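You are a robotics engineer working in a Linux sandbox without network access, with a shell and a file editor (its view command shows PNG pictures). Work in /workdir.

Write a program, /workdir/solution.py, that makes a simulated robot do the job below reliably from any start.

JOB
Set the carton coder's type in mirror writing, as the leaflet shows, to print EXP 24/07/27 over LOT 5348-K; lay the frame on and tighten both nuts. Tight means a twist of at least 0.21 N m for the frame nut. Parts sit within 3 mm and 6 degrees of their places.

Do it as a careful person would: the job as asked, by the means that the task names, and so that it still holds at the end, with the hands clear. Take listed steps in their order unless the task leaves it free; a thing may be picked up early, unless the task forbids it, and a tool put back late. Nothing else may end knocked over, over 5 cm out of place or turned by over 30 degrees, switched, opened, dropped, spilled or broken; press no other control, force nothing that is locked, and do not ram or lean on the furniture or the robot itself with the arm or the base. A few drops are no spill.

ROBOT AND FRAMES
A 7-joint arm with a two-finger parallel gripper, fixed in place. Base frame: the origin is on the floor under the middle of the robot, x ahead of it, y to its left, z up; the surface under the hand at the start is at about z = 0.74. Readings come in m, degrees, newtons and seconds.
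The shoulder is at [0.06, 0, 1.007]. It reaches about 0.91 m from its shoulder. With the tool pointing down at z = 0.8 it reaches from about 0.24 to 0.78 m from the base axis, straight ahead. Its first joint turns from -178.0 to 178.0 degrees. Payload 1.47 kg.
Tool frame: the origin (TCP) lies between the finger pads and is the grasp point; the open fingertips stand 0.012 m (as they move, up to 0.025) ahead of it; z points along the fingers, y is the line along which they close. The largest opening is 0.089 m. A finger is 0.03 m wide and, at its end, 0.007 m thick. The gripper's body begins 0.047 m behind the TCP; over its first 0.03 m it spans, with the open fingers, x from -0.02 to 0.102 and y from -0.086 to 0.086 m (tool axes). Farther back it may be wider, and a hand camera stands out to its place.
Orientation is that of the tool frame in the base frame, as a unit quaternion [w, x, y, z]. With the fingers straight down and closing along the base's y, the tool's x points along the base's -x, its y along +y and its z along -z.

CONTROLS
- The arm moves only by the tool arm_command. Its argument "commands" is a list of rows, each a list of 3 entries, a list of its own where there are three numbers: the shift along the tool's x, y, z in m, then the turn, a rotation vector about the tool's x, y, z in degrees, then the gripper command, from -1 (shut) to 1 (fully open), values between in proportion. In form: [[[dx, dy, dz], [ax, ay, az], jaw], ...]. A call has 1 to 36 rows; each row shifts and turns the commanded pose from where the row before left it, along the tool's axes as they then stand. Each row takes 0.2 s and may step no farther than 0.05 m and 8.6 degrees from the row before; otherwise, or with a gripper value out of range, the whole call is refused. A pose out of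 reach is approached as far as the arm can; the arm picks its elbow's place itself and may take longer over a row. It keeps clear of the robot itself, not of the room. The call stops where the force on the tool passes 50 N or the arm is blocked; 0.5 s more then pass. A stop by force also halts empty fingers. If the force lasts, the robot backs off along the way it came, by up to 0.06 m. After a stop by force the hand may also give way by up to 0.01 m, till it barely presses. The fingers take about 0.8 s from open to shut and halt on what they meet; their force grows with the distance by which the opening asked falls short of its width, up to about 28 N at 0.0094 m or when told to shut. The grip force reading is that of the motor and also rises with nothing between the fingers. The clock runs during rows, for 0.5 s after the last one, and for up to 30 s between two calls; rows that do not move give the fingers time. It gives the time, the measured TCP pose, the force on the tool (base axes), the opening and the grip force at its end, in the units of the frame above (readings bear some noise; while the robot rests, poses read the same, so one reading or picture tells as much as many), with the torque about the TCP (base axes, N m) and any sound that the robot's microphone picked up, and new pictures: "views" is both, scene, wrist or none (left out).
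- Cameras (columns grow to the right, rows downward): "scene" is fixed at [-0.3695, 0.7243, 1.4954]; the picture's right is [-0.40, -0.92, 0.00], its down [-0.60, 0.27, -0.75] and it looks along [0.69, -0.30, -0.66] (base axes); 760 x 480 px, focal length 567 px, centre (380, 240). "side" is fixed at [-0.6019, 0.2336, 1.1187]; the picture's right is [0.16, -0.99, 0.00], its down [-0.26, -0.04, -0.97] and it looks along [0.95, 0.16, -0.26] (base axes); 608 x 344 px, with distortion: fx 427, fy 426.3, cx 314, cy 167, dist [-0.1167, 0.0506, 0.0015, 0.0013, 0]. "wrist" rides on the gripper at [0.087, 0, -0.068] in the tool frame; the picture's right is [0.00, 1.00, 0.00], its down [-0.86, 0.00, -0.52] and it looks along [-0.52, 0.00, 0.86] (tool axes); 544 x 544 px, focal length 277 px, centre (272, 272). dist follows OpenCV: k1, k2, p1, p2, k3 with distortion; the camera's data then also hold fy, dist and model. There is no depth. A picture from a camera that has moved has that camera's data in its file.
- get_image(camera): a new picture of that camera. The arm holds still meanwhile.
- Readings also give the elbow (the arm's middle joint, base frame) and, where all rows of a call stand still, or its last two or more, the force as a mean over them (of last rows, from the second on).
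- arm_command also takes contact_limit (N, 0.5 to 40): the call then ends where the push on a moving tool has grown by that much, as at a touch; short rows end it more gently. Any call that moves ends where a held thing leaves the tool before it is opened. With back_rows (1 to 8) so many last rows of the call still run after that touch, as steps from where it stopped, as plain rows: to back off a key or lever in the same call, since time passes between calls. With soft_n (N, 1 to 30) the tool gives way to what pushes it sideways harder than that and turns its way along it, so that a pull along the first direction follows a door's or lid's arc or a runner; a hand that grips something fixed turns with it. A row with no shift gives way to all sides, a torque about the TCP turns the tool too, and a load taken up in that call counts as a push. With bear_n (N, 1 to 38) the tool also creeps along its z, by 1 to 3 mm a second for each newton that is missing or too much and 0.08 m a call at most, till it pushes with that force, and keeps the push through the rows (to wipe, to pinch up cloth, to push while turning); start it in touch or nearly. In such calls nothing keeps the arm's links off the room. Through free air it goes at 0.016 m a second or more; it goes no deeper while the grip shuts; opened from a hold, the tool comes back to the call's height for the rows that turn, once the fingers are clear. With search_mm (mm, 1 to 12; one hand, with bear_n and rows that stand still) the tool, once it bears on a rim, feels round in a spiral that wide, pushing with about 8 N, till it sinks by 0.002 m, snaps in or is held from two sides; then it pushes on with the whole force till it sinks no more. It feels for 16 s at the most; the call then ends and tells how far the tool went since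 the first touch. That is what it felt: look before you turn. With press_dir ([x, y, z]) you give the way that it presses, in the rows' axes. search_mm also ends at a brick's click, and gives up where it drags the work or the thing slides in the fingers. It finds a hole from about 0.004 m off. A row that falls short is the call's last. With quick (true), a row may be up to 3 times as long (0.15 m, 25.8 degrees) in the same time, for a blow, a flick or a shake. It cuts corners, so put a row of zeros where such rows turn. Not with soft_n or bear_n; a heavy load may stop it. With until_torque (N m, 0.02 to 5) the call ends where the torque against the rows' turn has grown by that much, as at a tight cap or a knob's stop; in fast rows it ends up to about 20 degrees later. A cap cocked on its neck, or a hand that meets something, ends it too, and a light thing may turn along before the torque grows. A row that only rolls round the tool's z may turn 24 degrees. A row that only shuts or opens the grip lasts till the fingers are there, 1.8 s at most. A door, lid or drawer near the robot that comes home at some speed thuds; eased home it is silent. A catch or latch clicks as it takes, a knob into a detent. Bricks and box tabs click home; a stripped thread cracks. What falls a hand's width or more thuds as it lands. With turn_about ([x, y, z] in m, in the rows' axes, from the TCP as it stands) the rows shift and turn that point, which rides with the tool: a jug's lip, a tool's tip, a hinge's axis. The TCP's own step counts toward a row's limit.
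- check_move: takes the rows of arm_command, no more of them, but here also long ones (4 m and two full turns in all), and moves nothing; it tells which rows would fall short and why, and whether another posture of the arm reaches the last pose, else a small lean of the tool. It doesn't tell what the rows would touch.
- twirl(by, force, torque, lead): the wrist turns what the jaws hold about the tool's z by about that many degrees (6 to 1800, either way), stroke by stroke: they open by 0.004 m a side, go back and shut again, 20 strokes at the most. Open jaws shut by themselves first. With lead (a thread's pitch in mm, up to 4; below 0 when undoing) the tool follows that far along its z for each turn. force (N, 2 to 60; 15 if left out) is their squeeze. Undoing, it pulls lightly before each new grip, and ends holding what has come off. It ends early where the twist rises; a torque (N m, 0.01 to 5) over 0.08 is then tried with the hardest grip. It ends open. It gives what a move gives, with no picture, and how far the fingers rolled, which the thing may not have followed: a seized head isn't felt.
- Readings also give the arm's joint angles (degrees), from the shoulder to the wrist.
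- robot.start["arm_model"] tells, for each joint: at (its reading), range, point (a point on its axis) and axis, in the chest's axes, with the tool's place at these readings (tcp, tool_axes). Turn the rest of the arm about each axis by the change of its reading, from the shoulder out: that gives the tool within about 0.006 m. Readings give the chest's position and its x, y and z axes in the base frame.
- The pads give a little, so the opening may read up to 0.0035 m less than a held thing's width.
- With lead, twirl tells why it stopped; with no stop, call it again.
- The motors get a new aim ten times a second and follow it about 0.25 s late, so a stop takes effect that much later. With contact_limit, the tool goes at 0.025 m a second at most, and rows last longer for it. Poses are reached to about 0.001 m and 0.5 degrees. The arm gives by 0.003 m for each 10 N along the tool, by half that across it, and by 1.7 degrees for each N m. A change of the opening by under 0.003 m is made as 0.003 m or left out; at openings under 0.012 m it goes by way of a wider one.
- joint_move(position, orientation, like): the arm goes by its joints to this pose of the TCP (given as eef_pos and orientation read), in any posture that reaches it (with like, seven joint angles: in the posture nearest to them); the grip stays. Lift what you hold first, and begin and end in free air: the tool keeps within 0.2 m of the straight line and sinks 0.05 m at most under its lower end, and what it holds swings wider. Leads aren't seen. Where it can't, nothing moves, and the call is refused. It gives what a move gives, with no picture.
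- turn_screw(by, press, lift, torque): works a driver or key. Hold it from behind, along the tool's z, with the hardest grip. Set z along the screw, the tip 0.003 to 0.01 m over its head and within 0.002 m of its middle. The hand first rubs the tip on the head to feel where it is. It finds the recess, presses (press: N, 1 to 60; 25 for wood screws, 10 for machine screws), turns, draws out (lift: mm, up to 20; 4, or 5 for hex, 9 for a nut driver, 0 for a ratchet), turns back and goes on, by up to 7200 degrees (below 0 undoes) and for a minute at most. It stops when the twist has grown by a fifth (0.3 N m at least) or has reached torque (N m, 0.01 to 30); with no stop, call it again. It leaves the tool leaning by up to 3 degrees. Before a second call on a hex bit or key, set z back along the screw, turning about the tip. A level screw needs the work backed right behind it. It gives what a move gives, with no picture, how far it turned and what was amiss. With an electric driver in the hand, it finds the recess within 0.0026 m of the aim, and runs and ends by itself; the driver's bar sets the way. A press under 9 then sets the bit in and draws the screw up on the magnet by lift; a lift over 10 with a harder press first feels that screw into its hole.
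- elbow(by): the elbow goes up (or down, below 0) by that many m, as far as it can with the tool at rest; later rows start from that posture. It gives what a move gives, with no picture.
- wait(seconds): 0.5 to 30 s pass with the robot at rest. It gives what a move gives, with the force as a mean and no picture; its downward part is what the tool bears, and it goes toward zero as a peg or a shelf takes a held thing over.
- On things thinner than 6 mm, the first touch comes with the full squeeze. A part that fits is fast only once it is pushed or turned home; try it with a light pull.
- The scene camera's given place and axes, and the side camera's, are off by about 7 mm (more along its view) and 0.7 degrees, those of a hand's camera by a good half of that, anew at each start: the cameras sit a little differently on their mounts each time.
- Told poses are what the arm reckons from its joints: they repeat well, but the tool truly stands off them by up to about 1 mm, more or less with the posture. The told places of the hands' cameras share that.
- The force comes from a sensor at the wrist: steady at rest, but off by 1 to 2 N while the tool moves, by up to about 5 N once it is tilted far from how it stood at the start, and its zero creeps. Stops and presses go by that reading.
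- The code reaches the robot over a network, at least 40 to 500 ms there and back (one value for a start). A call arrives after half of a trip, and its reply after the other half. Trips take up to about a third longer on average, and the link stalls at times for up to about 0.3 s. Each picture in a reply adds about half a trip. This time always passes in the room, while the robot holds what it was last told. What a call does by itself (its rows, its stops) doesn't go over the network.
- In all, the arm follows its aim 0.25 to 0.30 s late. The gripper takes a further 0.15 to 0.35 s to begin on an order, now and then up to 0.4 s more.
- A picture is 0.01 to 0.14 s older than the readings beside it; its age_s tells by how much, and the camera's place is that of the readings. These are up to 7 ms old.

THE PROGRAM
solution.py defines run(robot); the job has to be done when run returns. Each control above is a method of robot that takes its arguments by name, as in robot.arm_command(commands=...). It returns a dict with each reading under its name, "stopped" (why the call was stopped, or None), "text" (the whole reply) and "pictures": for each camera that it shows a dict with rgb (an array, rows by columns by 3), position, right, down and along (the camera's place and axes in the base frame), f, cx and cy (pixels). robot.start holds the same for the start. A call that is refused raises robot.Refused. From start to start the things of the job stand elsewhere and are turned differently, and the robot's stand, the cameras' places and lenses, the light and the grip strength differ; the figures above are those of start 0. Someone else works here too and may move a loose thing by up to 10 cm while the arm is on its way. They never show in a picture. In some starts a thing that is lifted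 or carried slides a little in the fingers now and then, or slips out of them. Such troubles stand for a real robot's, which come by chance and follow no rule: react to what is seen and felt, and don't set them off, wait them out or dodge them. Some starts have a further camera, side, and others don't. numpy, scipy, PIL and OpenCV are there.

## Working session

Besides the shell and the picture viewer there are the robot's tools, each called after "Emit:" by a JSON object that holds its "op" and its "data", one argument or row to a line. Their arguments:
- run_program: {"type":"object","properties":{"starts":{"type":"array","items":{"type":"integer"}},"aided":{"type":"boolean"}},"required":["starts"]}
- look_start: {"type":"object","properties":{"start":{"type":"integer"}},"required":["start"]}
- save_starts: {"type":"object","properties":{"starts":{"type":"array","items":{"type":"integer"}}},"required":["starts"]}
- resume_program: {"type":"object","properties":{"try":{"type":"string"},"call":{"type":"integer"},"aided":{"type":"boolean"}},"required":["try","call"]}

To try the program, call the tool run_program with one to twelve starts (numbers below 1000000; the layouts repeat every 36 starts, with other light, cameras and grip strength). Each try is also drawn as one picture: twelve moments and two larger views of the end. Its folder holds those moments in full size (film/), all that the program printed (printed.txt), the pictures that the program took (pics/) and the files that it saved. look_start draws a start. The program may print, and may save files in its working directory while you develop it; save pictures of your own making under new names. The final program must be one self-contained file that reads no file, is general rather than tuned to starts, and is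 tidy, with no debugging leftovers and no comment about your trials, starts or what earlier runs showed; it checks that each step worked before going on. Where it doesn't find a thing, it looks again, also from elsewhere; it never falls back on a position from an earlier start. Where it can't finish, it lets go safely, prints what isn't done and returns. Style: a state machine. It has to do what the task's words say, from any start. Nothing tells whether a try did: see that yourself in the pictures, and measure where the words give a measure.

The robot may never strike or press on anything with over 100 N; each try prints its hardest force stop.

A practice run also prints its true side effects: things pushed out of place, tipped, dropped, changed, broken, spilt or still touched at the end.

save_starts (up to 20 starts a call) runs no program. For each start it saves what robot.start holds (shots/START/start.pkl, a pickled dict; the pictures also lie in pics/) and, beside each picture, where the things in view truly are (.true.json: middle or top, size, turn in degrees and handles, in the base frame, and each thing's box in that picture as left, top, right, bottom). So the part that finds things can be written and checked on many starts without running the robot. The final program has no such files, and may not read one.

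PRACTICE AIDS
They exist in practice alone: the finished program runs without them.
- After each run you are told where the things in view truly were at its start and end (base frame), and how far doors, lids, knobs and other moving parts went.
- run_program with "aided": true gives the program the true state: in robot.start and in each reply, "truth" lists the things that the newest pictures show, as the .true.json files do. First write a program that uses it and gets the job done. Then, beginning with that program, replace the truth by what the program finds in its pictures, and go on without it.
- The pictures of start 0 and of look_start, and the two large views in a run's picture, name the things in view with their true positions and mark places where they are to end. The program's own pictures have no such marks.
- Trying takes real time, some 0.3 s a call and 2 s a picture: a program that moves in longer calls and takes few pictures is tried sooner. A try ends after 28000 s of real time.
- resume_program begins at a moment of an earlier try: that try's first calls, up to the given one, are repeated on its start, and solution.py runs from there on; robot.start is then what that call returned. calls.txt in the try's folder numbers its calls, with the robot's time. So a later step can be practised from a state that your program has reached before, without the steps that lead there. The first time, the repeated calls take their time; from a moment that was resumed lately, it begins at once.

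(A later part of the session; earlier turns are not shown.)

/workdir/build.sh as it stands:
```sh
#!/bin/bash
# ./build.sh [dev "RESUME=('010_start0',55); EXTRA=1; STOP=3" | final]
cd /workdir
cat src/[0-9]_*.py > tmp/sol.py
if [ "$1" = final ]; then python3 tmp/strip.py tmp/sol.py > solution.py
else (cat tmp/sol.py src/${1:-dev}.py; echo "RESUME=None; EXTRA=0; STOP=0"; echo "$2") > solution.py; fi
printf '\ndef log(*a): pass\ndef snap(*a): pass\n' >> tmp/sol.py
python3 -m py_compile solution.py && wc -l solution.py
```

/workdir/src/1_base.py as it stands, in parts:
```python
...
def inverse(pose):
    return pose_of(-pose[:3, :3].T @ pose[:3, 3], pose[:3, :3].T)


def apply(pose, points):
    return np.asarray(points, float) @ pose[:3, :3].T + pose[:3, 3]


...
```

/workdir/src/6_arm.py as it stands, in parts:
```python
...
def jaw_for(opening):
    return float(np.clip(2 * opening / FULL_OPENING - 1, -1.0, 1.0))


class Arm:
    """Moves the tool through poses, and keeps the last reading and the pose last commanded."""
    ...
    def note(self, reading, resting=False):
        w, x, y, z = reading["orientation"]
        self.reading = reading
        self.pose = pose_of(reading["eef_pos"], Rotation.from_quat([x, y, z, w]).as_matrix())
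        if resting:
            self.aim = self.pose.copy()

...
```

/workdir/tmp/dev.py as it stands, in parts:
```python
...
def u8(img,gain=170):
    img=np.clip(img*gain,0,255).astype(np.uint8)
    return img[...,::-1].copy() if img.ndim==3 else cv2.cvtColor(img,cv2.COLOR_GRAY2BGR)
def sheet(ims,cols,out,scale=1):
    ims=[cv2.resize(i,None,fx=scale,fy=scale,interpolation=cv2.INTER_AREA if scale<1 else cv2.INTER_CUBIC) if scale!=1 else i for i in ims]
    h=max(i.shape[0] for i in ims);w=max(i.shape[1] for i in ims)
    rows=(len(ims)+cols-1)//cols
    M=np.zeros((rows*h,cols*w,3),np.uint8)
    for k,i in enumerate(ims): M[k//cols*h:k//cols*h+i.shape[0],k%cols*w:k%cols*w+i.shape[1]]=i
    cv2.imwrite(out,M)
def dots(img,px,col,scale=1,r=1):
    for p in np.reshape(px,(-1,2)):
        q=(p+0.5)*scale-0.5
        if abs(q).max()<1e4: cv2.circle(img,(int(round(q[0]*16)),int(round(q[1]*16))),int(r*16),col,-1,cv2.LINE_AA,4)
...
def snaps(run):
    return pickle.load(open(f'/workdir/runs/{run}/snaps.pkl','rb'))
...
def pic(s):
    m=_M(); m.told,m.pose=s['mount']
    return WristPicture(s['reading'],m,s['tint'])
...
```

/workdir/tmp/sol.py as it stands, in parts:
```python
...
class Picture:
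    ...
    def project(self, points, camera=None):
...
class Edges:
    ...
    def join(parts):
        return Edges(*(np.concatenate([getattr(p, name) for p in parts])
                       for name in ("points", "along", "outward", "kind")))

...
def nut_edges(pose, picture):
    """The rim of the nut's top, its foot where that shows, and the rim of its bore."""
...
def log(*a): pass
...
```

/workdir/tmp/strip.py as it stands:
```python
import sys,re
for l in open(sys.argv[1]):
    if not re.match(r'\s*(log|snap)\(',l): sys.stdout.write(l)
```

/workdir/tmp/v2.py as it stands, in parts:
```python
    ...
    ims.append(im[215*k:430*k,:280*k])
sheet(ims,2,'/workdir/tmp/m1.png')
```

Emit:
{"op": "run_program", "data": {
  "starts": [37,38,40,41,42,44,45,46,47,48,49,51]
}}

```text
start 37: the program ran to its end; ended at 886 s after 321 calls; force stops 0; side effects: none; picture: runs/016_start37/film.png
truly, at the start (base frame, m): expiry word type block middle [0.35, 0.239, 0.757], turned -36.0 degrees; figure two type block middle [0.663, 0.17, 0.761], turned -52.0 degrees; figure four type block middle [0.685, 0.25, 0.761], turned -52.0 degrees; slash type block middle [0.239, 0.531, 0.761], turned -50.0 degrees; figure nought type block middle [0.559, 0.09, 0.761], turned -52.0 degrees; figure seven type block middle [0.309, 0.653, 0.761], turned -50.0 degrees; slash type block middle [0.188, 0.488, 0.761], turned -50.0 degrees; figure two type block middle [0.29, 0.573, 0.761], turned -50.0 degrees; figure seven type block middle [0.715, 0.211, 0.761], turned -52.0 degrees; lot word type block middle [0.252, 0.354, 0.757], turned 22.0 degrees; figure five type block middle [0.528, 0.129, 0.761], turned -52.0 degrees; figure three type block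 middle [0.58, 0.169, 0.761], turned -52.0 degrees; figure four type block middle [0.341, 0.615, 0.761], turned -50.0 degrees; figure eight type block middle [0.258, 0.611, 0.761], turned -50.0 degrees; dash type block middle [0.156, 0.527, 0.761], turned -50.0 degrees; letter k type block middle [0.632, 0.21, 0.761], turned -52.0 degrees
truly, at the end (base frame, m): expiry word type block middle [0.485, 0.329, 0.769], turned -45.0 degrees; figure two type block middle [0.385, 0.429, 0.769], turned -45.0 degrees; figure four type block middle [0.396, 0.333, 0.769], turned -45.0 degrees; slash type block middle [0.439, 0.376, 0.769], turned -45.0 degrees; figure nought type block middle [0.425, 0.389, 0.769], turned -45.0 degrees; figure seven type block middle [0.412, 0.403, 0.769], turned -45.0 degrees; slash type block middle [0.399, 0.416, 0.769], turned -45.0 degrees; figure two type block middle [0.465, 0.349, 0.769], turned -45.0 degrees; figure seven type block middle [0.371, 0.443, 0.769], turned -45.0 degrees; lot word type block middle [0.443, 0.286, 0.769], turned -45.0 degrees; figure five type block middle [0.423, 0.307, 0.769], turned -46.0 degrees; figure three type block middle [0.41, 0.32, 0.769], turned -45.0 degrees; figure four type block middle [0.452, 0.362, 0.769], turned -45.0 degrees; figure eight type block middle [0.383, 0.347, 0.769], turned -45.0 degrees; dash type block middle [0.369, 0.361, 0.769], turned -45.0 degrees; letter k type block middle [0.356, 0.374, 0.769], turned -45.0 degrees
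Not finished: a nut doesn't come tight
left 2 real 1291

start 38: the program ran to its end; ended at 1158 s after 394 calls; force stops 0; side effects: none; picture: runs/016_start38/film.png
truly, at the start (base frame, m): expiry word type block middle [0.295, 0.22, 0.757], turned 123.0 degrees; figure two type block middle [0.632, 0.212, 0.761], turned -37.0 degrees; figure four type block middle [0.632, 0.294, 0.761], turned -37.0 degrees; slash type block middle [0.163, 0.532, 0.761], turned -48.0 degrees; figure nought type block middle [0.552, 0.107, 0.761], turned -37.0 degrees; figure seven type block middle [0.227, 0.657, 0.761], turned -48.0 degrees; slash type block middle [0.114, 0.487, 0.761], turned -48.0 degrees; figure two type block middle [0.212, 0.576, 0.761], turned -48.0 degrees; figure seven type block middle [0.672, 0.264, 0.761], turned -37.0 degrees; lot word type block middle [0.211, 0.367, 0.757], turned -26.0 degrees; figure five type block middle [0.512, 0.137, 0.761], turned -37.0 degrees; figure three type block middle [0.552, 0.189, 0.761], turned -37.0 degrees; figure four type block middle [0.261, 0.62, 0.761], turned -48.0 degrees; figure eight type block middle [0.178, 0.613, 0.761], turned -48.0 degrees; dash type block middle [0.08, 0.524, 0.761], turned -48.0 degrees; letter k type block middle [0.592, 0.242, 0.761], turned -37.0 degrees
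truly, at the end (base frame, m): expiry word type block middle [0.414, 0.329, 0.769], turned -45.0 degrees; figure two type block middle [0.314, 0.43, 0.769], turned -45.0 degrees; figure four type block middle [0.325, 0.334, 0.769], turned -45.0 degrees; slash type block middle [0.367, 0.376, 0.769], turned -45.0 degrees; figure nought type block middle [0.354, 0.389, 0.769], turned -45.0 degrees; figure seven type block middle [0.341, 0.403, 0.769], turned -45.0 degrees; slash type block middle [0.327, 0.416, 0.769], turned -45.0 degrees; figure two type block middle [0.394, 0.349, 0.769], turned -45.0 degrees; figure seven type block middle [0.3, 0.443, 0.769], turned -45.0 degrees; lot word type block middle [0.372, 0.286, 0.769], turned -45.0 degrees; figure five type block middle [0.352, 0.307, 0.769], turned -44.0 degrees; figure three type block middle [0.338, 0.32, 0.769], turned -45.0 degrees; figure four type block middle [0.381, 0.362, 0.769], turned -46.0 degrees; figure eight type block middle [0.312, 0.347, 0.769], turned -46.0 degrees; dash type block middle [0.298, 0.36, 0.769], turned -45.0 degrees; letter k type block middle [0.285, 0.374, 0.769], turned -45.0 degrees
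done
left 0 real 1726

start 40: the program ran to its end; ended at 420 s after 154 calls; force stops 0; side effects: none; picture: runs/016_start40/film.png
truly, at the start (base frame, m): expiry word type block middle [0.337, 0.368, 0.757], turned 132.0 degrees; figure two type block middle [0.695, 0.254, 0.761], turned -49.0 degrees; figure four type block middle [0.712, 0.335, 0.761], turned -49.0 degrees; slash type block middle [0.197, 0.594, 0.761], turned -45.0 degrees; figure nought type block middle [0.597, 0.167, 0.761], turned -49.0 degrees; figure seven type block middle [0.256, 0.722, 0.761], turned -45.0 degrees; slash type block middle [0.151, 0.547, 0.761], turned -45.0 degrees; figure two type block middle [0.244, 0.64, 0.761], turned -45.0 degrees; figure seven type block middle [0.745, 0.298, 0.761], turned -49.0 degrees; lot word type block middle [0.411, 0.264, 0.757], turned -158.0 degrees; figure five type block middle [0.563, 0.204, 0.761], turned -49.0 degrees; figure three type block middle [0.613, 0.248, 0.761], turned -49.0 degrees; figure four type block middle [0.291, 0.687, 0.761], turned -45.0 degrees; figure eight type block middle [0.209, 0.676, 0.761], turned -45.0 degrees; dash type block middle [0.115, 0.583, 0.761], turned -45.0 degrees; letter k type block middle [0.662, 0.292, 0.761], turned -49.0 degrees
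truly, at the end (base frame, m): expiry word type block middle [0.486, 0.4, 0.769], turned -45.0 degrees; figure two type block middle [0.695, 0.254, 0.761], turned -49.0 degrees; figure four type block middle [0.712, 0.335, 0.761], turned -49.0 degrees; slash type block middle [0.439, 0.447, 0.769], turned -45.0 degrees; figure nought type block middle [0.426, 0.46, 0.769], turned -45.0 degrees; figure seven type block middle [0.412, 0.474, 0.769], turned -45.0 degrees; slash type block middle [0.331, 0.514, 0.768], turned 51.0 degrees; figure two type block middle [0.466, 0.42, 0.769], turned -45.0 degrees; figure seven type block middle [0.745, 0.298, 0.761], turned -49.0 degrees; lot word type block middle [0.411, 0.264, 0.757], turned -158.0 degrees; figure five type block middle [0.563, 0.204, 0.761], turned -49.0 degrees; figure three type block middle [0.613, 0.248, 0.761], turned -49.0 degrees; figure four type block middle [0.452, 0.433, 0.769], turned -45.0 degrees; figure eight type block middle [0.209, 0.676, 0.761], turned -45.0 degrees; dash type block middle [0.115, 0.583, 0.761], turned -45.0 degrees; letter k type block middle [0.662, 0.292, 0.761], turned -49.0 degrees
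Not finished: the part '/' wasn't found
left 14 real 482

start 41: the program ran to its end; ended at 887 s after 297 calls; force stops 0; side effects: none; picture: runs/016_start41/film.png
truly, at the start (base frame, m): expiry word type block middle [0.43, 0.025, 0.757], turned -37.0 degrees; figure two type block middle [0.629, 0.15, 0.761], turned -55.0 degrees; figure four type block middle [0.655, 0.229, 0.761], turned -55.0 degrees; slash type block middle [0.157, 0.463, 0.761], turned -41.0 degrees; figure nought type block middle [0.521, 0.075, 0.761], turned -55.0 degrees; figure seven type block middle [0.206, 0.596, 0.761], turned -41.0 degrees; slash type block middle [0.114, 0.413, 0.761], turned -41.0 degrees; figure two type block middle [0.2, 0.513, 0.761], turned -41.0 degrees; figure seven type block middle [0.684, 0.188, 0.761], turned -55.0 degrees; lot word type block middle [0.137, 0.321, 0.757], turned -157.0 degrees; figure five type block middle [0.492, 0.116, 0.761], turned -55.0 degrees; figure three type block middle [0.547, 0.153, 0.761], turned -55.0 degrees; figure four type block middle [0.244, 0.563, 0.761], turned -41.0 degrees; figure eight type block middle [0.163, 0.546, 0.761], turned -41.0 degrees; dash type block middle [0.076, 0.446, 0.761], turned -41.0 degrees; letter k type block middle [0.601, 0.191, 0.761], turned -55.0 degrees
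truly, at the end (base frame, m): expiry word type block middle [0.45, 0.294, 0.769], turned -45.0 degrees; figure two type block middle [0.349, 0.395, 0.769], turned -45.0 degrees; figure four type block middle [0.361, 0.299, 0.769], turned -45.0 degrees; slash type block middle [0.403, 0.341, 0.769], turned -45.0 degrees; figure nought type block middle [0.39, 0.354, 0.769], turned -45.0 degrees; figure seven type block middle [0.376, 0.368, 0.769], turned -45.0 degrees; slash type block middle [0.363, 0.381, 0.769], turned -44.0 degrees; figure two type block middle [0.43, 0.314, 0.769], turned -45.0 degrees; figure seven type block middle [0.336, 0.408, 0.769], turned -45.0 degrees; lot word type block middle [0.407, 0.251, 0.769], turned -45.0 degrees; figure five type block middle [0.388, 0.272, 0.769], turned -45.0 degrees; figure three type block middle [0.374, 0.285, 0.769], turned -44.0 degrees; figure four type block middle [0.417, 0.328, 0.769], turned -45.0 degrees; figure eight type block middle [0.347, 0.312, 0.769], turned -45.0 degrees; dash type block middle [0.334, 0.325, 0.769], turned -45.0 degrees; letter k type block middle [0.32, 0.339, 0.769], turned -45.0 degrees
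Not finished: a nut binds before it is down
left 2 real 1217

start 42: the program ran to its end; ended at 922 s after 342 calls; force stops 0; side effects: none; picture: runs/016_start42/film.png
truly, at the start (base frame, m): expiry word type block middle [0.215, 0.37, 0.757], turned -35.0 degrees; figure two type block middle [0.521, 0.286, 0.761], turned -51.0 degrees; figure four type block middle [0.54, 0.366, 0.761], turned -51.0 degrees; slash type block middle [0.093, 0.604, 0.761], turned -40.0 degrees; figure nought type block middle [0.419, 0.202, 0.761], turned -51.0 degrees; figure seven type block middle [0.14, 0.738, 0.761], turned -40.0 degrees; slash type block middle [0.051, 0.554, 0.761], turned -40.0 degrees; figure two type block middle [0.136, 0.655, 0.761], turned -40.0 degrees; figure seven type block middle [0.572, 0.328, 0.761], turned -51.0 degrees; lot word type block middle [0.151, 0.444, 0.757], turned 10.0 degrees; figure five type block middle [0.387, 0.241, 0.761], turned -51.0 degrees; figure three type block middle [0.438, 0.282, 0.761], turned -51.0 degrees; figure four type block middle [0.178, 0.705, 0.761], turned -40.0 degrees; figure eight type block middle [0.097, 0.687, 0.761], turned -40.0 degrees; dash type block middle [0.012, 0.586, 0.761], turned -40.0 degrees; letter k type block middle [0.489, 0.324, 0.761], turned -51.0 degrees
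truly, at the end (base frame, m): expiry word type block middle [0.38, 0.435, 0.769], turned -45.0 degrees; figure two type block middle [0.279, 0.535, 0.769], turned -45.0 degrees; figure four type block middle [0.346, 0.468, 0.769], turned -45.0 degrees; slash type block middle [0.333, 0.482, 0.769], turned -45.0 degrees; figure nought type block middle [0.32, 0.496, 0.769], turned -45.0 degrees; figure seven type block middle [0.266, 0.549, 0.769], turned -45.0 degrees; slash type block middle [0.293, 0.522, 0.769], turned -45.0 degrees; figure two type block middle [0.36, 0.455, 0.769], turned -46.0 degrees; figure seven type block middle [0.306, 0.509, 0.769], turned -45.0 degrees; lot word type block middle [0.337, 0.393, 0.769], turned -45.0 degrees; figure five type block middle [0.317, 0.413, 0.769], turned -45.0 degrees; figure three type block middle [0.304, 0.426, 0.769], turned -45.0 degrees; figure four type block middle [0.29, 0.439, 0.769], turned -45.0 degrees; figure eight type block middle [0.277, 0.453, 0.769], turned -45.0 degrees; dash type block middle [0.264, 0.467, 0.769], turned -45.0 degrees; letter k type block middle [0.25, 0.48, 0.769], turned -45.0 degrees
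Not finished: a nut binds before it is down
left 1 real 1387

start 44: the program ran to its end; ended at 1166 s after 403 calls; force stops 0; side effects: none; picture: runs/016_start44/film.png
truly, at the start (base frame, m): expiry word type block middle [0.351, 0.319, 0.757], turned 121.0 degrees; figure two type block middle [0.658, 0.257, 0.761], turned -45.0 degrees; figure four type block middle [0.67, 0.339, 0.761], turned -45.0 degrees; slash type block middle [0.242, 0.642, 0.761], turned -57.0 degrees; figure nought type block middle [0.564, 0.165, 0.761], turned -45.0 degrees; figure seven type block middle [0.326, 0.756, 0.761], turned -57.0 degrees; slash type block middle [0.187, 0.606, 0.761], turned -57.0 degrees; figure two type block middle [0.298, 0.678, 0.761], turned -57.0 degrees; figure seven type block middle [0.705, 0.304, 0.761], turned -45.0 degrees; lot word type block middle [0.164, 0.458, 0.757], turned 70.0 degrees; figure five type block middle [0.529, 0.201, 0.761], turned -45.0 degrees; figure three type block middle [0.576, 0.247, 0.761], turned -45.0 degrees; figure four type block middle [0.353, 0.714, 0.761], turned -57.0 degrees; figure eight type block middle [0.271, 0.72, 0.761], turned -57.0 degrees; dash type block middle [0.16, 0.648, 0.761], turned -57.0 degrees; letter k type block middle [0.623, 0.293, 0.761], turned -45.0 degrees
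truly, at the end (base frame, m): expiry word type block middle [0.486, 0.399, 0.769], turned -45.0 degrees; figure two type block middle [0.385, 0.5, 0.769], turned -45.0 degrees; figure four type block middle [0.452, 0.433, 0.769], turned -45.0 degrees; slash type block middle [0.439, 0.447, 0.769], turned -45.0 degrees; figure nought type block middle [0.425, 0.46, 0.769], turned -45.0 degrees; figure seven type block middle [0.372, 0.514, 0.769], turned -45.0 degrees; slash type block middle [0.398, 0.487, 0.769], turned -45.0 degrees; figure two type block middle [0.466, 0.42, 0.769], turned -45.0 degrees; figure seven type block middle [0.412, 0.473, 0.769], turned -45.0 degrees; lot word type block middle [0.444, 0.357, 0.769], turned -45.0 degrees; figure five type block middle [0.423, 0.377, 0.769], turned -45.0 degrees; figure three type block middle [0.41, 0.39, 0.769], turned -45.0 degrees; figure four type block middle [0.396, 0.404, 0.769], turned -45.0 degrees; figure eight type block middle [0.383, 0.418, 0.769], turned -45.0 degrees; dash type block middle [0.369, 0.431, 0.769], turned -46.0 degrees; letter k type block middle [0.356, 0.445, 0.769], turned -45.0 degrees
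Not finished: the part 'nut' wasn't found
left 1 real 1459

start 45: the program ran to its end; ended at 1077 s after 372 calls; force stops 0; side effects: none; picture: runs/016_start45/film.png
truly, at the start (base frame, m): expiry word type block middle [0.116, 0.404, 0.757], turned -16.0 degrees; figure two type block middle [0.473, 0.266, 0.761], turned -45.0 degrees; figure four type block middle [0.485, 0.348, 0.761], turned -45.0 degrees; slash type block middle [0.055, 0.676, 0.761], turned -40.0 degrees; figure nought type block middle [0.379, 0.173, 0.761], turned -45.0 degrees; figure seven type block middle [0.102, 0.809, 0.761], turned -40.0 degrees; slash type block middle [0.012, 0.626, 0.761], turned -40.0 degrees; figure two type block middle [0.098, 0.726, 0.761], turned -40.0 degrees; figure seven type block middle [0.52, 0.312, 0.761], turned -45.0 degrees; lot word type block middle [0.073, 0.442, 0.757], turned -126.0 degrees; figure five type block middle [0.344, 0.209, 0.761], turned -45.0 degrees; figure three type block middle [0.391, 0.255, 0.761], turned -45.0 degrees; figure four type block middle [0.14, 0.776, 0.761], turned -40.0 degrees; figure eight type block middle [0.06, 0.759, 0.761], turned -40.0 degrees; dash type block middle [-0.026, 0.658, 0.761], turned -40.0 degrees; letter k type block middle [0.438, 0.301, 0.761], turned -45.0 degrees
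truly, at the end (base frame, m): expiry word type block middle [0.31, 0.435, 0.769], turned -45.0 degrees; figure two type block middle [0.209, 0.536, 0.769], turned -45.0 degrees; figure four type block middle [0.276, 0.469, 0.769], turned -45.0 degrees; slash type block middle [0.222, 0.523, 0.769], turned -45.0 degrees; figure nought type block middle [0.249, 0.495, 0.769], turned -45.0 degrees; figure seven type block middle [0.196, 0.549, 0.769], turned -45.0 degrees; slash type block middle [0.263, 0.482, 0.769], turned -45.0 degrees; figure two type block middle [0.29, 0.455, 0.769], turned -45.0 degrees; figure seven type block middle [0.236, 0.509, 0.769], turned -45.0 degrees; lot word type block middle [0.267, 0.393, 0.769], turned -45.0 degrees; figure five type block middle [0.247, 0.413, 0.769], turned -45.0 degrees; figure three type block middle [0.234, 0.426, 0.769], turned -45.0 degrees; figure four type block middle [0.22, 0.44, 0.769], turned -45.0 degrees; figure eight type block middle [0.207, 0.453, 0.769], turned -45.0 degrees; dash type block middle [0.193, 0.467, 0.769], turned -45.0 degrees; letter k type block middle [0.18, 0.48, 0.769], turned -45.0 degrees
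done
left 0 real 1653

start 46: the program ran to its end; ended at 1202 s after 380 calls; force stops 0; side effects: none; picture: runs/016_start46/film.png
truly, at the start (base frame, m): expiry word type block middle [0.178, 0.373, 0.757], turned 19.0 degrees; figure two type block middle [0.587, 0.318, 0.761], turned -29.0 degrees; figure four type block middle [0.576, 0.4, 0.761], turned -29.0 degrees; slash type block middle [0.103, 0.676, 0.761], turned -59.0 degrees; figure nought type block middle [0.523, 0.203, 0.761], turned -29.0 degrees; figure seven type block middle [0.191, 0.786, 0.761], turned -59.0 degrees; slash type block middle [0.046, 0.642, 0.761], turned -59.0 degrees; figure two type block middle [0.16, 0.71, 0.761], turned -59.0 degrees; figure seven type block middle [0.619, 0.376, 0.761], turned -29.0 degrees; lot word type block middle [0.317, 0.247, 0.757], turned 12.0 degrees; figure five type block middle [0.479, 0.227, 0.761], turned -29.0 degrees; figure three type block middle [0.511, 0.285, 0.761], turned -29.0 degrees; figure four type block middle [0.216, 0.743, 0.761], turned -59.0 degrees; figure eight type block middle [0.134, 0.753, 0.761], turned -59.0 degrees; dash type block middle [0.021, 0.686, 0.761], turned -59.0 degrees; letter k type block middle [0.543, 0.343, 0.761], turned -29.0 degrees
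truly, at the end (base frame, m): expiry word type block middle [0.379, 0.434, 0.769], turned -45.0 degrees; figure two type block middle [0.279, 0.536, 0.769], turned -45.0 degrees; figure four type block middle [0.346, 0.468, 0.769], turned -45.0 degrees; slash type block middle [0.333, 0.482, 0.769], turned -45.0 degrees; figure nought type block middle [0.319, 0.495, 0.769], turned -45.0 degrees; figure seven type block middle [0.266, 0.549, 0.769], turned -45.0 degrees; slash type block middle [0.293, 0.522, 0.769], turned -45.0 degrees; figure two type block middle [0.359, 0.455, 0.769], turned -45.0 degrees; figure seven type block middle [0.305, 0.509, 0.769], turned -46.0 degrees; lot word type block middle [0.337, 0.392, 0.769], turned -45.0 degrees; figure five type block middle [0.317, 0.413, 0.769], turned -45.0 degrees; figure three type block middle [0.304, 0.426, 0.769], turned -45.0 degrees; figure four type block middle [0.29, 0.439, 0.769], turned -45.0 degrees; figure eight type block middle [0.276, 0.453, 0.769], turned -45.0 degrees; dash type block middle [0.263, 0.467, 0.769], turned -45.0 degrees; letter k type block middle [0.25, 0.48, 0.769], turned -45.0 degrees
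done
left 0 real 1887

start 47: the program ran to its end; ended at 1160 s after 382 calls; force stops 0; side effects: none; picture: runs/016_start47/film.png
truly, at the start (base frame, m): expiry word type block middle [0.311, 0.274, 0.757], turned 45.0 degrees; figure two type block middle [0.607, 0.29, 0.761], turned -47.0 degrees; figure four type block middle [0.621, 0.371, 0.761], turned -47.0 degrees; slash type block middle [0.171, 0.626, 0.761], turned -46.0 degrees; figure nought type block middle [0.51, 0.2, 0.761], turned -47.0 degrees; figure seven type block middle [0.232, 0.754, 0.761], turned -46.0 degrees; slash type block middle [0.123, 0.581, 0.761], turned -46.0 degrees; figure two type block middle [0.219, 0.672, 0.761], turned -46.0 degrees; figure seven type block middle [0.655, 0.335, 0.761], turned -47.0 degrees; lot word type block middle [0.086, 0.483, 0.757], turned 153.0 degrees; figure five type block middle [0.476, 0.237, 0.761], turned -47.0 degrees; figure three type block middle [0.524, 0.282, 0.761], turned -47.0 degrees; figure four type block middle [0.266, 0.718, 0.761], turned -46.0 degrees; figure eight type block middle [0.184, 0.708, 0.761], turned -46.0 degrees; dash type block middle [0.089, 0.617, 0.761], turned -46.0 degrees; letter k type block middle [0.573, 0.327, 0.761], turned -47.0 degrees
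truly, at the end (base frame, m): expiry word type block middle [0.415, 0.399, 0.769], turned -45.0 degrees; figure two type block middle [0.314, 0.501, 0.769], turned -45.0 degrees; figure four type block middle [0.381, 0.433, 0.769], turned -45.0 degrees; slash type block middle [0.368, 0.446, 0.769], turned -45.0 degrees; figure nought type block middle [0.355, 0.46, 0.769], turned -45.0 degrees; figure seven type block middle [0.301, 0.514, 0.769], turned -45.0 degrees; slash type block middle [0.328, 0.487, 0.769], turned -45.0 degrees; figure two type block middle [0.395, 0.42, 0.769], turned -45.0 degrees; figure seven type block middle [0.341, 0.474, 0.769], turned -45.0 degrees; lot word type block middle [0.372, 0.357, 0.769], turned -45.0 degrees; figure five type block middle [0.352, 0.377, 0.769], turned -45.0 degrees; figure three type block middle [0.339, 0.391, 0.769], turned -45.0 degrees; figure four type block middle [0.325, 0.405, 0.769], turned -45.0 degrees; figure eight type block middle [0.311, 0.418, 0.769], turned -45.0 degrees; dash type block middle [0.298, 0.431, 0.769], turned -45.0 degrees; letter k type block middle [0.285, 0.445, 0.769], turned -45.0 degrees
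done
left 0 real 1797

start 48: the program ran to its end; ended at 1015 s after 349 calls; force stops 0; side effects: none; picture: runs/016_start48/film.png
truly, at the start (base frame, m): expiry word type block middle [0.232, 0.304, 0.757], turned 109.0 degrees; figure two type block middle [0.542, 0.214, 0.761], turned -70.0 degrees; figure four type block middle [0.587, 0.283, 0.761], turned -70.0 degrees; slash type block middle [0.086, 0.602, 0.761], turned -48.0 degrees; figure nought type block middle [0.418, 0.169, 0.761], turned -70.0 degrees; figure seven type block middle [0.149, 0.728, 0.761], turned -48.0 degrees; slash type block middle [0.037, 0.557, 0.761], turned -48.0 degrees; figure two type block middle [0.134, 0.646, 0.761], turned -48.0 degrees; figure seven type block middle [0.604, 0.236, 0.761], turned -70.0 degrees; lot word type block middle [0.115, 0.388, 0.757], turned -170.0 degrees; figure five type block middle [0.401, 0.216, 0.761], turned -70.0 degrees; figure three type block middle [0.463, 0.239, 0.761], turned -70.0 degrees; figure four type block middle [0.183, 0.691, 0.761], turned -48.0 degrees; figure eight type block middle [0.101, 0.683, 0.761], turned -48.0 degrees; dash type block middle [0.003, 0.594, 0.761], turned -48.0 degrees; letter k type block middle [0.525, 0.261, 0.761], turned -70.0 degrees
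truly, at the end (base frame, m): expiry word type block middle [0.344, 0.399, 0.769], turned -45.0 degrees; figure two type block middle [0.244, 0.5, 0.769], turned -45.0 degrees; figure four type block middle [0.255, 0.404, 0.769], turned -45.0 degrees; slash type block middle [0.297, 0.447, 0.769], turned -45.0 degrees; figure nought type block middle [0.284, 0.46, 0.769], turned -45.0 degrees; figure seven type block middle [0.271, 0.473, 0.769], turned -45.0 degrees; slash type block middle [0.257, 0.487, 0.769], turned -45.0 degrees; figure two type block middle [0.325, 0.419, 0.769], turned -45.0 degrees; figure seven type block middle [0.23, 0.514, 0.769], turned -45.0 degrees; lot word type block middle [0.302, 0.357, 0.769], turned -45.0 degrees; figure five type block middle [0.282, 0.377, 0.769], turned -45.0 degrees; figure three type block middle [0.268, 0.39, 0.769], turned -45.0 degrees; figure four type block middle [0.311, 0.433, 0.769], turned -45.0 degrees; figure eight type block middle [0.241, 0.417, 0.769], turned -46.0 degrees; dash type block middle [0.228, 0.431, 0.769], turned -45.0 degrees; letter k type block middle [0.215, 0.445, 0.769], turned -45.0 degrees
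done
left 0 real 1462

start 49: the program ran to its end; ended at 927 s after 343 calls; force stops 0; side effects: none; picture: runs/016_start49/film.png
truly, at the start (base frame, m): expiry word type block middle [0.235, 0.437, 0.757], turned 178.0 degrees; figure two type block middle [0.643, 0.213, 0.761], turned -39.0 degrees; figure four type block middle [0.646, 0.296, 0.761], turned -39.0 degrees; slash type block middle [0.221, 0.607, 0.761], turned -38.0 degrees; figure nought type block middle [0.559, 0.111, 0.761], turned -39.0 degrees; figure seven type block middle [0.263, 0.742, 0.761], turned -38.0 degrees; slash type block middle [0.181, 0.555, 0.761], turned -38.0 degrees; figure two type block middle [0.262, 0.659, 0.761], turned -38.0 degrees; figure seven type block middle [0.685, 0.264, 0.761], turned -39.0 degrees; lot word type block middle [0.139, 0.464, 0.757], turned 72.0 degrees; figure five type block middle [0.521, 0.143, 0.761], turned -39.0 degrees; figure three type block middle [0.563, 0.194, 0.761], turned -39.0 degrees; figure four type block middle [0.302, 0.711, 0.761], turned -38.0 degrees; figure eight type block middle [0.222, 0.69, 0.761], turned -38.0 degrees; dash type block middle [0.141, 0.585, 0.761], turned -38.0 degrees; letter k type block middle [0.604, 0.245, 0.761], turned -39.0 degrees
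truly, at the end (base frame, m): expiry word type block middle [0.485, 0.399, 0.769], turned -45.0 degrees; figure two type block middle [0.385, 0.5, 0.769], turned -45.0 degrees; figure four type block middle [0.452, 0.432, 0.769], turned -45.0 degrees; slash type block middle [0.439, 0.447, 0.769], turned -45.0 degrees; figure nought type block middle [0.425, 0.46, 0.769], turned -45.0 degrees; figure seven type block middle [0.372, 0.514, 0.769], turned -45.0 degrees; slash type block middle [0.399, 0.487, 0.769], turned -44.0 degrees; figure two type block middle [0.465, 0.42, 0.769], turned -45.0 degrees; figure seven type block middle [0.412, 0.473, 0.769], turned -45.0 degrees; lot word type block middle [0.443, 0.357, 0.769], turned -45.0 degrees; figure five type block middle [0.423, 0.377, 0.769], turned -45.0 degrees; figure three type block middle [0.41, 0.39, 0.769], turned -45.0 degrees; figure four type block middle [0.396, 0.404, 0.769], turned -45.0 degrees; figure eight type block middle [0.383, 0.418, 0.769], turned -45.0 degrees; dash type block middle [0.369, 0.431, 0.769], turned -45.0 degrees; letter k type block middle [0.356, 0.444, 0.769], turned -45.0 degrees
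Not finished: a nut doesn't come tight
left 2 real 1431

start 51: the program ran to its end; ended at 1140 s after 363 calls; force stops 0; side effects: none; picture: runs/016_start51/film.png
truly, at the start (base frame, m): expiry word type block middle [0.301, 0.245, 0.757], turned -12.0 degrees; figure two type block middle [0.536, 0.21, 0.761], turned -62.0 degrees; figure four type block middle [0.571, 0.285, 0.761], turned -62.0 degrees; slash type block middle [0.094, 0.603, 0.761], turned -39.0 degrees; figure nought type block middle [0.419, 0.149, 0.761], turned -62.0 degrees; figure seven type block middle [0.138, 0.737, 0.761], turned -39.0 degrees; slash type block middle [0.052, 0.552, 0.761], turned -39.0 degrees; figure two type block middle [0.135, 0.654, 0.761], turned -39.0 degrees; figure seven type block middle [0.594, 0.241, 0.761], turned -62.0 degrees; lot word type block middle [0.159, 0.388, 0.757], turned 5.0 degrees; figure five type block middle [0.396, 0.193, 0.761], turned -62.0 degrees; figure three type block middle [0.454, 0.224, 0.761], turned -62.0 degrees; figure four type block middle [0.177, 0.705, 0.761], turned -39.0 degrees; figure eight type block middle [0.097, 0.686, 0.761], turned -39.0 degrees; dash type block middle [0.013, 0.583, 0.761], turned -39.0 degrees; letter k type block middle [0.512, 0.254, 0.761], turned -62.0 degrees
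truly, at the end (base frame, m): expiry word type block middle [0.344, 0.399, 0.769], turned -45.0 degrees; figure two type block middle [0.243, 0.501, 0.769], turned -45.0 degrees; figure four type block middle [0.255, 0.404, 0.769], turned -45.0 degrees; slash type block middle [0.297, 0.447, 0.769], turned -45.0 degrees; figure nought type block middle [0.283, 0.46, 0.769], turned -45.0 degrees; figure seven type block middle [0.27, 0.474, 0.769], turned -45.0 degrees; slash type block middle [0.257, 0.487, 0.769], turned -45.0 degrees; figure two type block middle [0.324, 0.419, 0.769], turned -45.0 degrees; figure seven type block middle [0.23, 0.514, 0.769], turned -45.0 degrees; lot word type block middle [0.301, 0.357, 0.769], turned -45.0 degrees; figure five type block middle [0.281, 0.377, 0.769], turned -45.0 degrees; figure three type block middle [0.268, 0.391, 0.769], turned -45.0 degrees; figure four type block middle [0.311, 0.433, 0.769], turned -45.0 degrees; figure eight type block middle [0.241, 0.418, 0.769], turned -45.0 degrees; dash type block middle [0.228, 0.431, 0.769], turned -45.0 degrees; letter k type block middle [0.215, 0.445, 0.769], turned -46.0 degrees
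done
left 0 real 1818
```

```bash
cd /workdir
cat > tmp/ev.py <<'E'
import sys,re,glob
for f in sorted(glob.glob('/workdir/runs/%s_start*/log.txt'%sys.argv[1])):
    if len(sys.argv)>2 and f.split('start')[1].split('/')[0] not in sys.argv[2:]: continue
    out=[]; cur=''; n_felt=0; lo=dict(held=1,sits=1,holder=1); relays=0
    for l in open(f):
        w=l.split()
        if len(w)<2: continue
        if w[1]=='==':
            cur=w[3]; relays+=w[2]=='stand_aside'
            if w[2] in('search',): out.append(w[0]+w[2]+':'+cur)
        elif w[1]=='held':
            v=[float(x) for x in re.findall(r'-?\d+\.\d+',l)]
            if v[3]<-1.3 or v[0]<(0.35 if cur=='nut' else 0.55) or abs(v[4])>1.5: out.append('%sheld:%s %.2f z%.1f r%.1f'%(w[0],cur,v[0],v[3],v[4]))
        elif w[1]=='felt': n_felt+=1; g=float(w[2])*1e3; out+=['%sfelt:%s %.1f'%(w[0],cur,g)] if g>(7 if cur=='nut' else 1.5) else []
        elif w[1]=='sits':
            if float(w[2])<0.7: out.append('%ssits:%s %.2f'%(w[0],cur,float(w[2])))
        elif w[1]=='holder': lo['holder']=min(lo['holder'],float(w[2]))
        elif w[1] in('LOST','GIVEUP','take','NOTE'): out.append(l.strip()[:60].split('|')[0])
        elif 'out of reach' in l or 'Traceback' in l: out.append(l.strip()[:90])
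    print(f.split('/')[3],'felt',n_felt,'relays',relays,'holder %.2f'%lo['holder'],'|',' ; '.join(out))
E
python3 tmp/ev.py 016
```

```text
016_start37 felt 1 relays 1 holder 0.58 | [17] LOST <349.9 237.9 772.0 ; [18]search:EXP ; [43]held:2 0.73 z-4.2 r0.0 ; [321] GIVEUP a nut doesn't come tight
016_start38 felt 3 relays 4 holder 0.74 | [40]held:2 0.70 z-1.9 r0.0 ; [104]held:/ 0.75 z-2.2 r0.0 ; [136]felt:7 2.4 ; [145]felt:7 1.9 ; [146]held:7 0.76 z-1.9 r0.0 ; [168] LOST <210.6 366.7 772.0 ; [169]search:LOT ; [191]held:LOT 0.78 z-6.5 r0.0 ; [305]sits:frame 0.62
016_start40 felt 0 relays 2 holder 0.82 | [100]held:7 0.41 z-1.1 r0.0 ; [125] LOST <393.8 491.1 849.2 ; [126]search:/ ; [154] GIVEUP the part '/' wasn't found
016_start41 felt 0 relays 0 holder 0.66 | [177] LOST <654.6 225.5 776.0 ; [178]search:4 ; [249] LOST <473.9 447.1 745.0 ; [250]search:frame ; [297] GIVEUP a nut binds before it is down
016_start42 felt 1 relays 3 holder 0.58 | [137]held:7 0.59 z-1.6 r0.0 ; [255] LOST <226.0 423.2 772.0 ; [256]search:blank ; [265]held:blank 0.49 z-0.7 r0.0 ; [302]sits:frame 0.67 ; [342] GIVEUP a nut binds before it is down
016_start44 felt 1 relays 6 holder 0.73 | [63] LOST <302.9 489.2 849.2 ; [64]search:4 ; [175]held:7 0.64 z-1.7 r0.0 ; [246]held:4 0.51 z-0.6 r0.0 ; [271]held:8 0.45 z-1.1 r0.0 ; [330]sits:blank 0.61 ; [342]sits:frame 0.68 ; [349] LOST <276.2 367.1 756.0 ; [350]search:nut ; [375]search:nut ; [403] GIVEUP the part 'nut' wasn't found
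016_start45 felt 3 relays 5 holder 0.70 | [64]held:4 0.84 z-2.4 r0.0 ; [139]held:7 0.56 z-2.2 r0.0 ; [165]held:LOT 0.67 z-4.8 r0.0 ; [205]held:4 0.72 z-1.6 r0.0 ; [280]held:blank 0.65 z-2.8 r0.0 ; [285]felt:blank 1.8 ; [291]felt:blank 2.6 ; [292]held:blank 0.35 z-1.0 r0.0 ; [349]sits:nut 0.57
016_start46 felt 4 relays 4 holder 0.71 | [306]sits:blank 0.69
016_start47 felt 4 relays 4 holder 0.71 | [40]held:2 0.55 z-0.5 r0.0 ; [82]held:/ 0.71 z-1.6 r0.0 ; [86]felt:/ 1.7 ; [126]felt:/ 1.9 ; [127]held:/ 0.72 z-2.0 r0.0 ; [154]held:7 0.40 z-2.2 r0.0 ; [219]held:4 0.49 z0.7 r0.0 ; [316]sits:blank 0.61 ; [381]sits:nut 0.68
016_start48 felt 1 relays 2 holder 0.78 | [348]sits:nut 0.69
016_start49 felt 3 relays 3 holder 0.66 | [133]held:7 0.41 z-0.6 r0.0 ; [187]held:3 0.87 z-3.1 r0.0 ; [203]held:4 0.50 z-0.3 r0.0 ; [284]held:blank 0.96 z-4.7 r0.0 ; [343] GIVEUP a nut doesn't come tight
016_start51 felt 1 relays 3 holder 0.77 | [106]held:7 0.54 z-0.5 r0.0 ; [333] LOST <210.1 538.1 782.0 ; [334]search:nut ; [362]sits:nut 0.69
```

```bash
cd /workdir && for s in 37 41 ; do echo "-- $s"; awk '/== deliver nut/{p=1} p' runs/016_start$s/log.txt | cut -c1-190 | tail -13; done
```

```text
-- 37
[291] == deliver nut clock 615 real 705
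[292] held 0.5000 <0.0 -0.0 -0.2|0.00 0.00 0.00>
[294] lowered 0.0058 True [ -0.   -0.2 -10.2]
[294] == tighten nut clock 622 real 717
[295]   + twirl fingers rolled: 1090.0 / strokes: 7
[296]   + twirl fingers rolled: 900.0 / strokes: 6
[297]   + twirl fingers rolled: 133.0 / strokes: 3 / stopped: the twist at the wrist rose to the torque asked for
[302]   + twirl fingers rolled: 1.0 / strokes: 2 / stopped: the twist at the wrist rose to the torque asked for
[307]   + twirl fingers rolled: 1.0 / strokes: 2 / stopped: the twist at the wrist rose to the torque asked for
[312]   + twirl fingers rolled: 59.0 / strokes: 4 / stopped: the twist at the wrist rose to the torque asked for
[317]   + twirl fingers rolled: 1.0 / strokes: 2 / stopped: the twist at the wrist rose to the torque asked for
[321] GIVEUP a nut doesn't come tight
-- 41
[272] == deliver nut clock 643 real 727
[273] held 0.5098 <-0.1 0.1 -0.1|0.00 0.00 0.00>
[275] lowered 0.0059 True [  0.5   0.2 -10.1]
[275] == tighten nut clock 652 real 740
[276]   + twirl fingers rolled: 1090.0 / strokes: 7
[277]   + twirl fingers rolled: 900.0 / strokes: 6
[278]   + twirl fingers rolled: 183.0 / strokes: 4 / stopped: the twist at the wrist rose to the torque asked for
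[283]   + twirl fingers rolled: 2.0 / strokes: 2 / stopped: the twist at the wrist rose to the torque asked for
[288]   + twirl fingers rolled: 1.0 / strokes: 2 / stopped: the twist at the wrist rose to the torque asked for
[293]   + twirl fingers rolled: 1.0 / strokes: 2 / stopped: the twist at the wrist rose to the torque asked for
[296]   + arm_command stopped in row 12: the torque grew by the amount asked; the commanded pose is now the measured one
[297] tight 0.0093
[297] GIVEUP a nut binds before it is down
```

```bash
cd /workdir && cat > src/exp2.py <<'E'

def log(*a): pass
def snap(*a): pass
def run(robot):
    robot.start = robot.arm_command(commands=[[[0, 0, 0], [0, 0, 0], jaw_for(robot.start["width"])]], views="wrist")
    arm = Arm(robot); J = jaw_for(arm.opening)
    p0 = arm.pose.copy()
    def show(tag, o):
        arm.note(o)
        d = inverse(p0) @ arm.pose
        print(tag, "z %.1f" % (arm.pose[2, 3] * 1e3), (d[:2, 3] * 1e3).round(1), "j7", o["joint angles"][6], "w %.1f g %.0f" % (o["width"] * 1e3, o["grip_force"]), o["force"], o["wrist_torque"][2], (o["stopped"] or "")[:25], o.get("fingers rolled", ""))
        return o
    still = [[0, 0, 0], [0, 0, 0], -1.0]
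    show("start", robot.start)
    show("back", robot.arm_command(commands=[[[0, 0, 0], [0, 0, -14], J]]))
    show("shut", robot.arm_command(commands=[still] * 2))
    for i in range(7):
        o = show("turn", robot.arm_command(commands=[[[0, 0, 0], [0, 0, 1.0 if i < 3 else 3.0], -1.0]]))
    show("open", robot.arm_command(commands=[[[0, 0, 0], [0, 0, 0], J]] * 2))
    show("twirl", robot.twirl(by=360, force=15, torque=0.3, lead=1.0))
    show("twirl nolead", robot.twirl(by=90, force=15, torque=0.3))
E
./build.sh exp2
```

```text
1601 solution.py
```

Emit:
{"op": "resume_program", "data": {
  "try": "016_start37",
  "call": 297
}}

```text
start 37: the program ran to its end; ended at 814 s after 13 calls; force stops 0; side effects: none; picture: runs/017_start37/film.png
truly, at the start (base frame, m): expiry word type block middle [0.35, 0.239, 0.757], turned -36.0 degrees; figure two type block middle [0.663, 0.17, 0.761], turned -52.0 degrees; figure four type block middle [0.685, 0.25, 0.761], turned -52.0 degrees; slash type block middle [0.239, 0.531, 0.761], turned -50.0 degrees; figure nought type block middle [0.559, 0.09, 0.761], turned -52.0 degrees; figure seven type block middle [0.309, 0.653, 0.761], turned -50.0 degrees; slash type block middle [0.188, 0.488, 0.761], turned -50.0 degrees; figure two type block middle [0.29, 0.573, 0.761], turned -50.0 degrees; figure seven type block middle [0.715, 0.211, 0.761], turned -52.0 degrees; lot word type block middle [0.252, 0.354, 0.757], turned 22.0 degrees; figure five type block middle [0.528, 0.129, 0.761], turned -52.0 degrees; figure three type block middle [0.58, 0.169, 0.761], turned -52.0 degrees; figure four type block middle [0.341, 0.615, 0.761], turned -50.0 degrees; figure eight type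 block middle [0.258, 0.611, 0.761], turned -50.0 degrees; dash type block middle [0.156, 0.527, 0.761], turned -50.0 degrees; letter k type block middle [0.632, 0.21, 0.761], turned -52.0 degrees
truly, at the end (base frame, m): expiry word type block middle [0.485, 0.329, 0.769], turned -45.0 degrees; figure two type block middle [0.385, 0.429, 0.769], turned -45.0 degrees; figure four type block middle [0.396, 0.333, 0.769], turned -45.0 degrees; slash type block middle [0.439, 0.376, 0.769], turned -45.0 degrees; figure nought type block middle [0.425, 0.389, 0.769], turned -45.0 degrees; figure seven type block middle [0.412, 0.403, 0.769], turned -45.0 degrees; slash type block middle [0.399, 0.416, 0.769], turned -45.0 degrees; figure two type block middle [0.465, 0.349, 0.769], turned -45.0 degrees; figure seven type block middle [0.371, 0.443, 0.769], turned -45.0 degrees; lot word type block middle [0.443, 0.286, 0.769], turned -45.0 degrees; figure five type block middle [0.423, 0.306, 0.769], turned -46.0 degrees; figure three type block middle [0.41, 0.32, 0.769], turned -45.0 degrees; figure four type block middle [0.452, 0.362, 0.769], turned -45.0 degrees; figure eight type block middle [0.383, 0.347, 0.769], turned -45.0 degrees; dash type block middle [0.369, 0.36, 0.769], turned -45.0 degrees; letter k type block middle [0.356, 0.374, 0.769], turned -45.0 degrees
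start z 794.1 [0. 0.] j7 120.3 w 41.1 g 0 [-0.2, 0.1, -0.1] 0.01  
back z 794.3 [ 0.3 -0.5] j7 107.1 w 41.1 g 0 [-0.2, 0.1, 0.0] 0.01  
shut z 794.5 [0.1 0.1] j7 107.2 w 28.1 g 25 [-1.3, -0.5, 1.4] 0.03  
turn z 794.5 [0.  0.1] j7 107.8 w 28.1 g 25 [-0.2, -0.1, -0.4] 0.19  
turn z 794.5 [-0.1  0. ] j7 108.7 w 28.1 g 25 [-0.1, -0.1, -0.2] 0.21  
turn z 794.5 [-0.2  0. ] j7 109.8 w 28.1 g 25 [0.3, -0.2, -0.5] 0.23  
turn z 794.5 [-0.5  0.1] j7 112.6 w 27.8 g 25 [0.6, -0.3, 0.0] 0.18  
turn z 794.4 [-0.5 -0. ] j7 115.5 w 27.8 g 25 [0.0, 0.3, -0.2] 0.12  
turn z 794.4 [-0.2 -0.1] j7 118.3 w 27.4 g 25 [-0.5, -0.4, -0.2] 0.08  
turn z 794.5 [-0.7 -0.2] j7 120.8 w 27.4 g 24 [0.7, 0.3, -0.3] 0.27  
open z 794.4 [-0.2 -0.2] j7 121.3 w 41.1 g 0 [-0.2, 0.1, -0.5] 0.0  
twirl z 793.3 [-0.8 -0.4] j7 124.6 w 41.1 g 0 [-0.5, -0.5, -0.3] 0.01 the twist at the wrist ro 1.0
twirl nolead z 793.0 [-0.8 -0.5] j7 126.2 w 41.1 g 0 [-0.6, -0.1, -0.4] 0.02 the twist at the wrist ro 1.0
```

```bash
cd /workdir
for s in 51 44 ; do echo "-- $s"; awk '/== choose nut/{p=1} p' runs/016_start$s/log.txt | grep -v "twirl\|== take\|shut\|== choose" | cut -c1-150 | head -24; done
cat > tmp/v3.py <<'E'
from dev import *
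ims=[]
for run,tags in (('016_start51',('after','lost')),('016_start44',('after','lost'))):
    for s in [s for s in snaps(run) if s['label']=='nut' and s['tag'] in tags][:3]:
        p=pic(s); im=u8(p.rgb); seat=s['holder']@s['seat']
        dots(im,p.project(apply(seat,nut_edges(seat,p).points)),(0,0,255),1,0.6)
        im=im[130:430,122:422].copy(); cv2.putText(im,f"{run[-2:]} {s['tag']} {s['call']}",(3,14),0,0.5,(0,255,255),1); ims.append(im)
for s in [s for s in snaps('016_start40') if s['tag']=='lost']:
    ims.append(u8(pic(s).rgb)[130:430,122:422])
sheet(ims,4,'/workdir/tmp/m1.png')
E
cd tmp; python3 v3.py
```

```text
-- 51
[294] == approach nut clock 598 real 786
[295] approach nut<87.7 453.7 756.0|0.00 0.00 0.00> t0.42 nut<87.4 454.4 756.0|0.00 0.00 0.00> t0.51 grip(h87 l0 z12 o42 D)
[301] == deliver nut clock 610 real 800
[302] held 0.5319 <-0.1 0.0 -0.1|0.00 0.00 0.00>
[306] lowered 0.0058 True [ -0.2   0.  -10.2]
[306] == tighten nut clock 620 real 820
[317]   + arm_command stopped in row 12: the torque grew by the amount asked; the commanded pose is now the measured one
[318] tight -0.0011
[318] == let_go nut clock 853 real 1318
[320] sits 0.8667
[320] == approach nut clock 856 real 1321
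[321] approach nut<287.9 147.9 756.0|0.00 0.00 0.00> t0.42 nut<288.3 148.3 756.0|0.00 0.00 0.00> t0.45 grip(h53 l24 z16 o42 relay)
[327] == stand_aside nut clock 868 real 1334
[328] held 0.5000 <-0.0 0.0 0.1|0.00 0.00 0.00>
[330] lowered -0.0000 True [ -0.6   0.6 -16. ]
[332] == approach nut clock 880 real 1349
[333] approach nut<210.1 538.1 782.0|-0.00 -0.00 -90.05> t0.45 None grip(h-136 l34 z16 o42 relay)
[333] LOST <210.1 538.1 782.0|-0.00 -0.00 -90.05>
[334] == search nut clock 888 real 1355
[338] == approach nut clock 900 real 1367
[339] approach nut<210.5 537.7 782.0|0.00 0.00 0.00> t0.44 nut<210.2 538.1 782.0|0.00 0.00 0.00> t0.40 grip(h114 l0 z12 o42 D)
[345] == deliver nut clock 912 real 1382
[346] held 0.5400 <-0.1 -0.0 -0.0|0.00 0.00 0.00>
[348] lowered 0.0061 True [-0.2 -0.3 -9.9]
-- 44
[342] == approach nut clock 791 real 876
[343] approach nut<275.9 366.6 756.0|0.00 0.00 0.00> t0.41 nut<276.2 367.1 756.0|0.00 0.00 0.00> t0.58 grip(h60 l0 z12 o42 D)
[349]   + arm_command stopped in row 1: the held thing left the tool; the commanded pose is now the measured one
[349] LOST <276.2 367.1 756.0|0.00 0.00 0.00>
[350] == search nut clock 806 real 891
[351] == approach nut clock 809 real 895
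[352] approach nut<218.4 426.7 756.0|0.00 0.00 0.00> t0.43 nut<218.5 427.1 756.0|0.00 0.00 0.00> t0.45 grip(h70 l0 z12 o42 D)
[358] == deliver nut clock 824 real 909
[359] held 0.5106 <0.1 -0.0 -0.2|0.00 0.00 0.00>
[361] lowered 0.0058 True [  0.1   0.5 -10.2]
[361] == tighten nut clock 832 real 924
[372]   + arm_command stopped in row 3: the torque grew by the amount asked; the commanded pose is now the measured one
[373] tight 0.0001
[373] == let_go nut clock 1015 real 1325
[375] sits 0.8644
[375] == search nut clock 1018 real 1328
[403] GIVEUP the part 'nut' wasn't found
```

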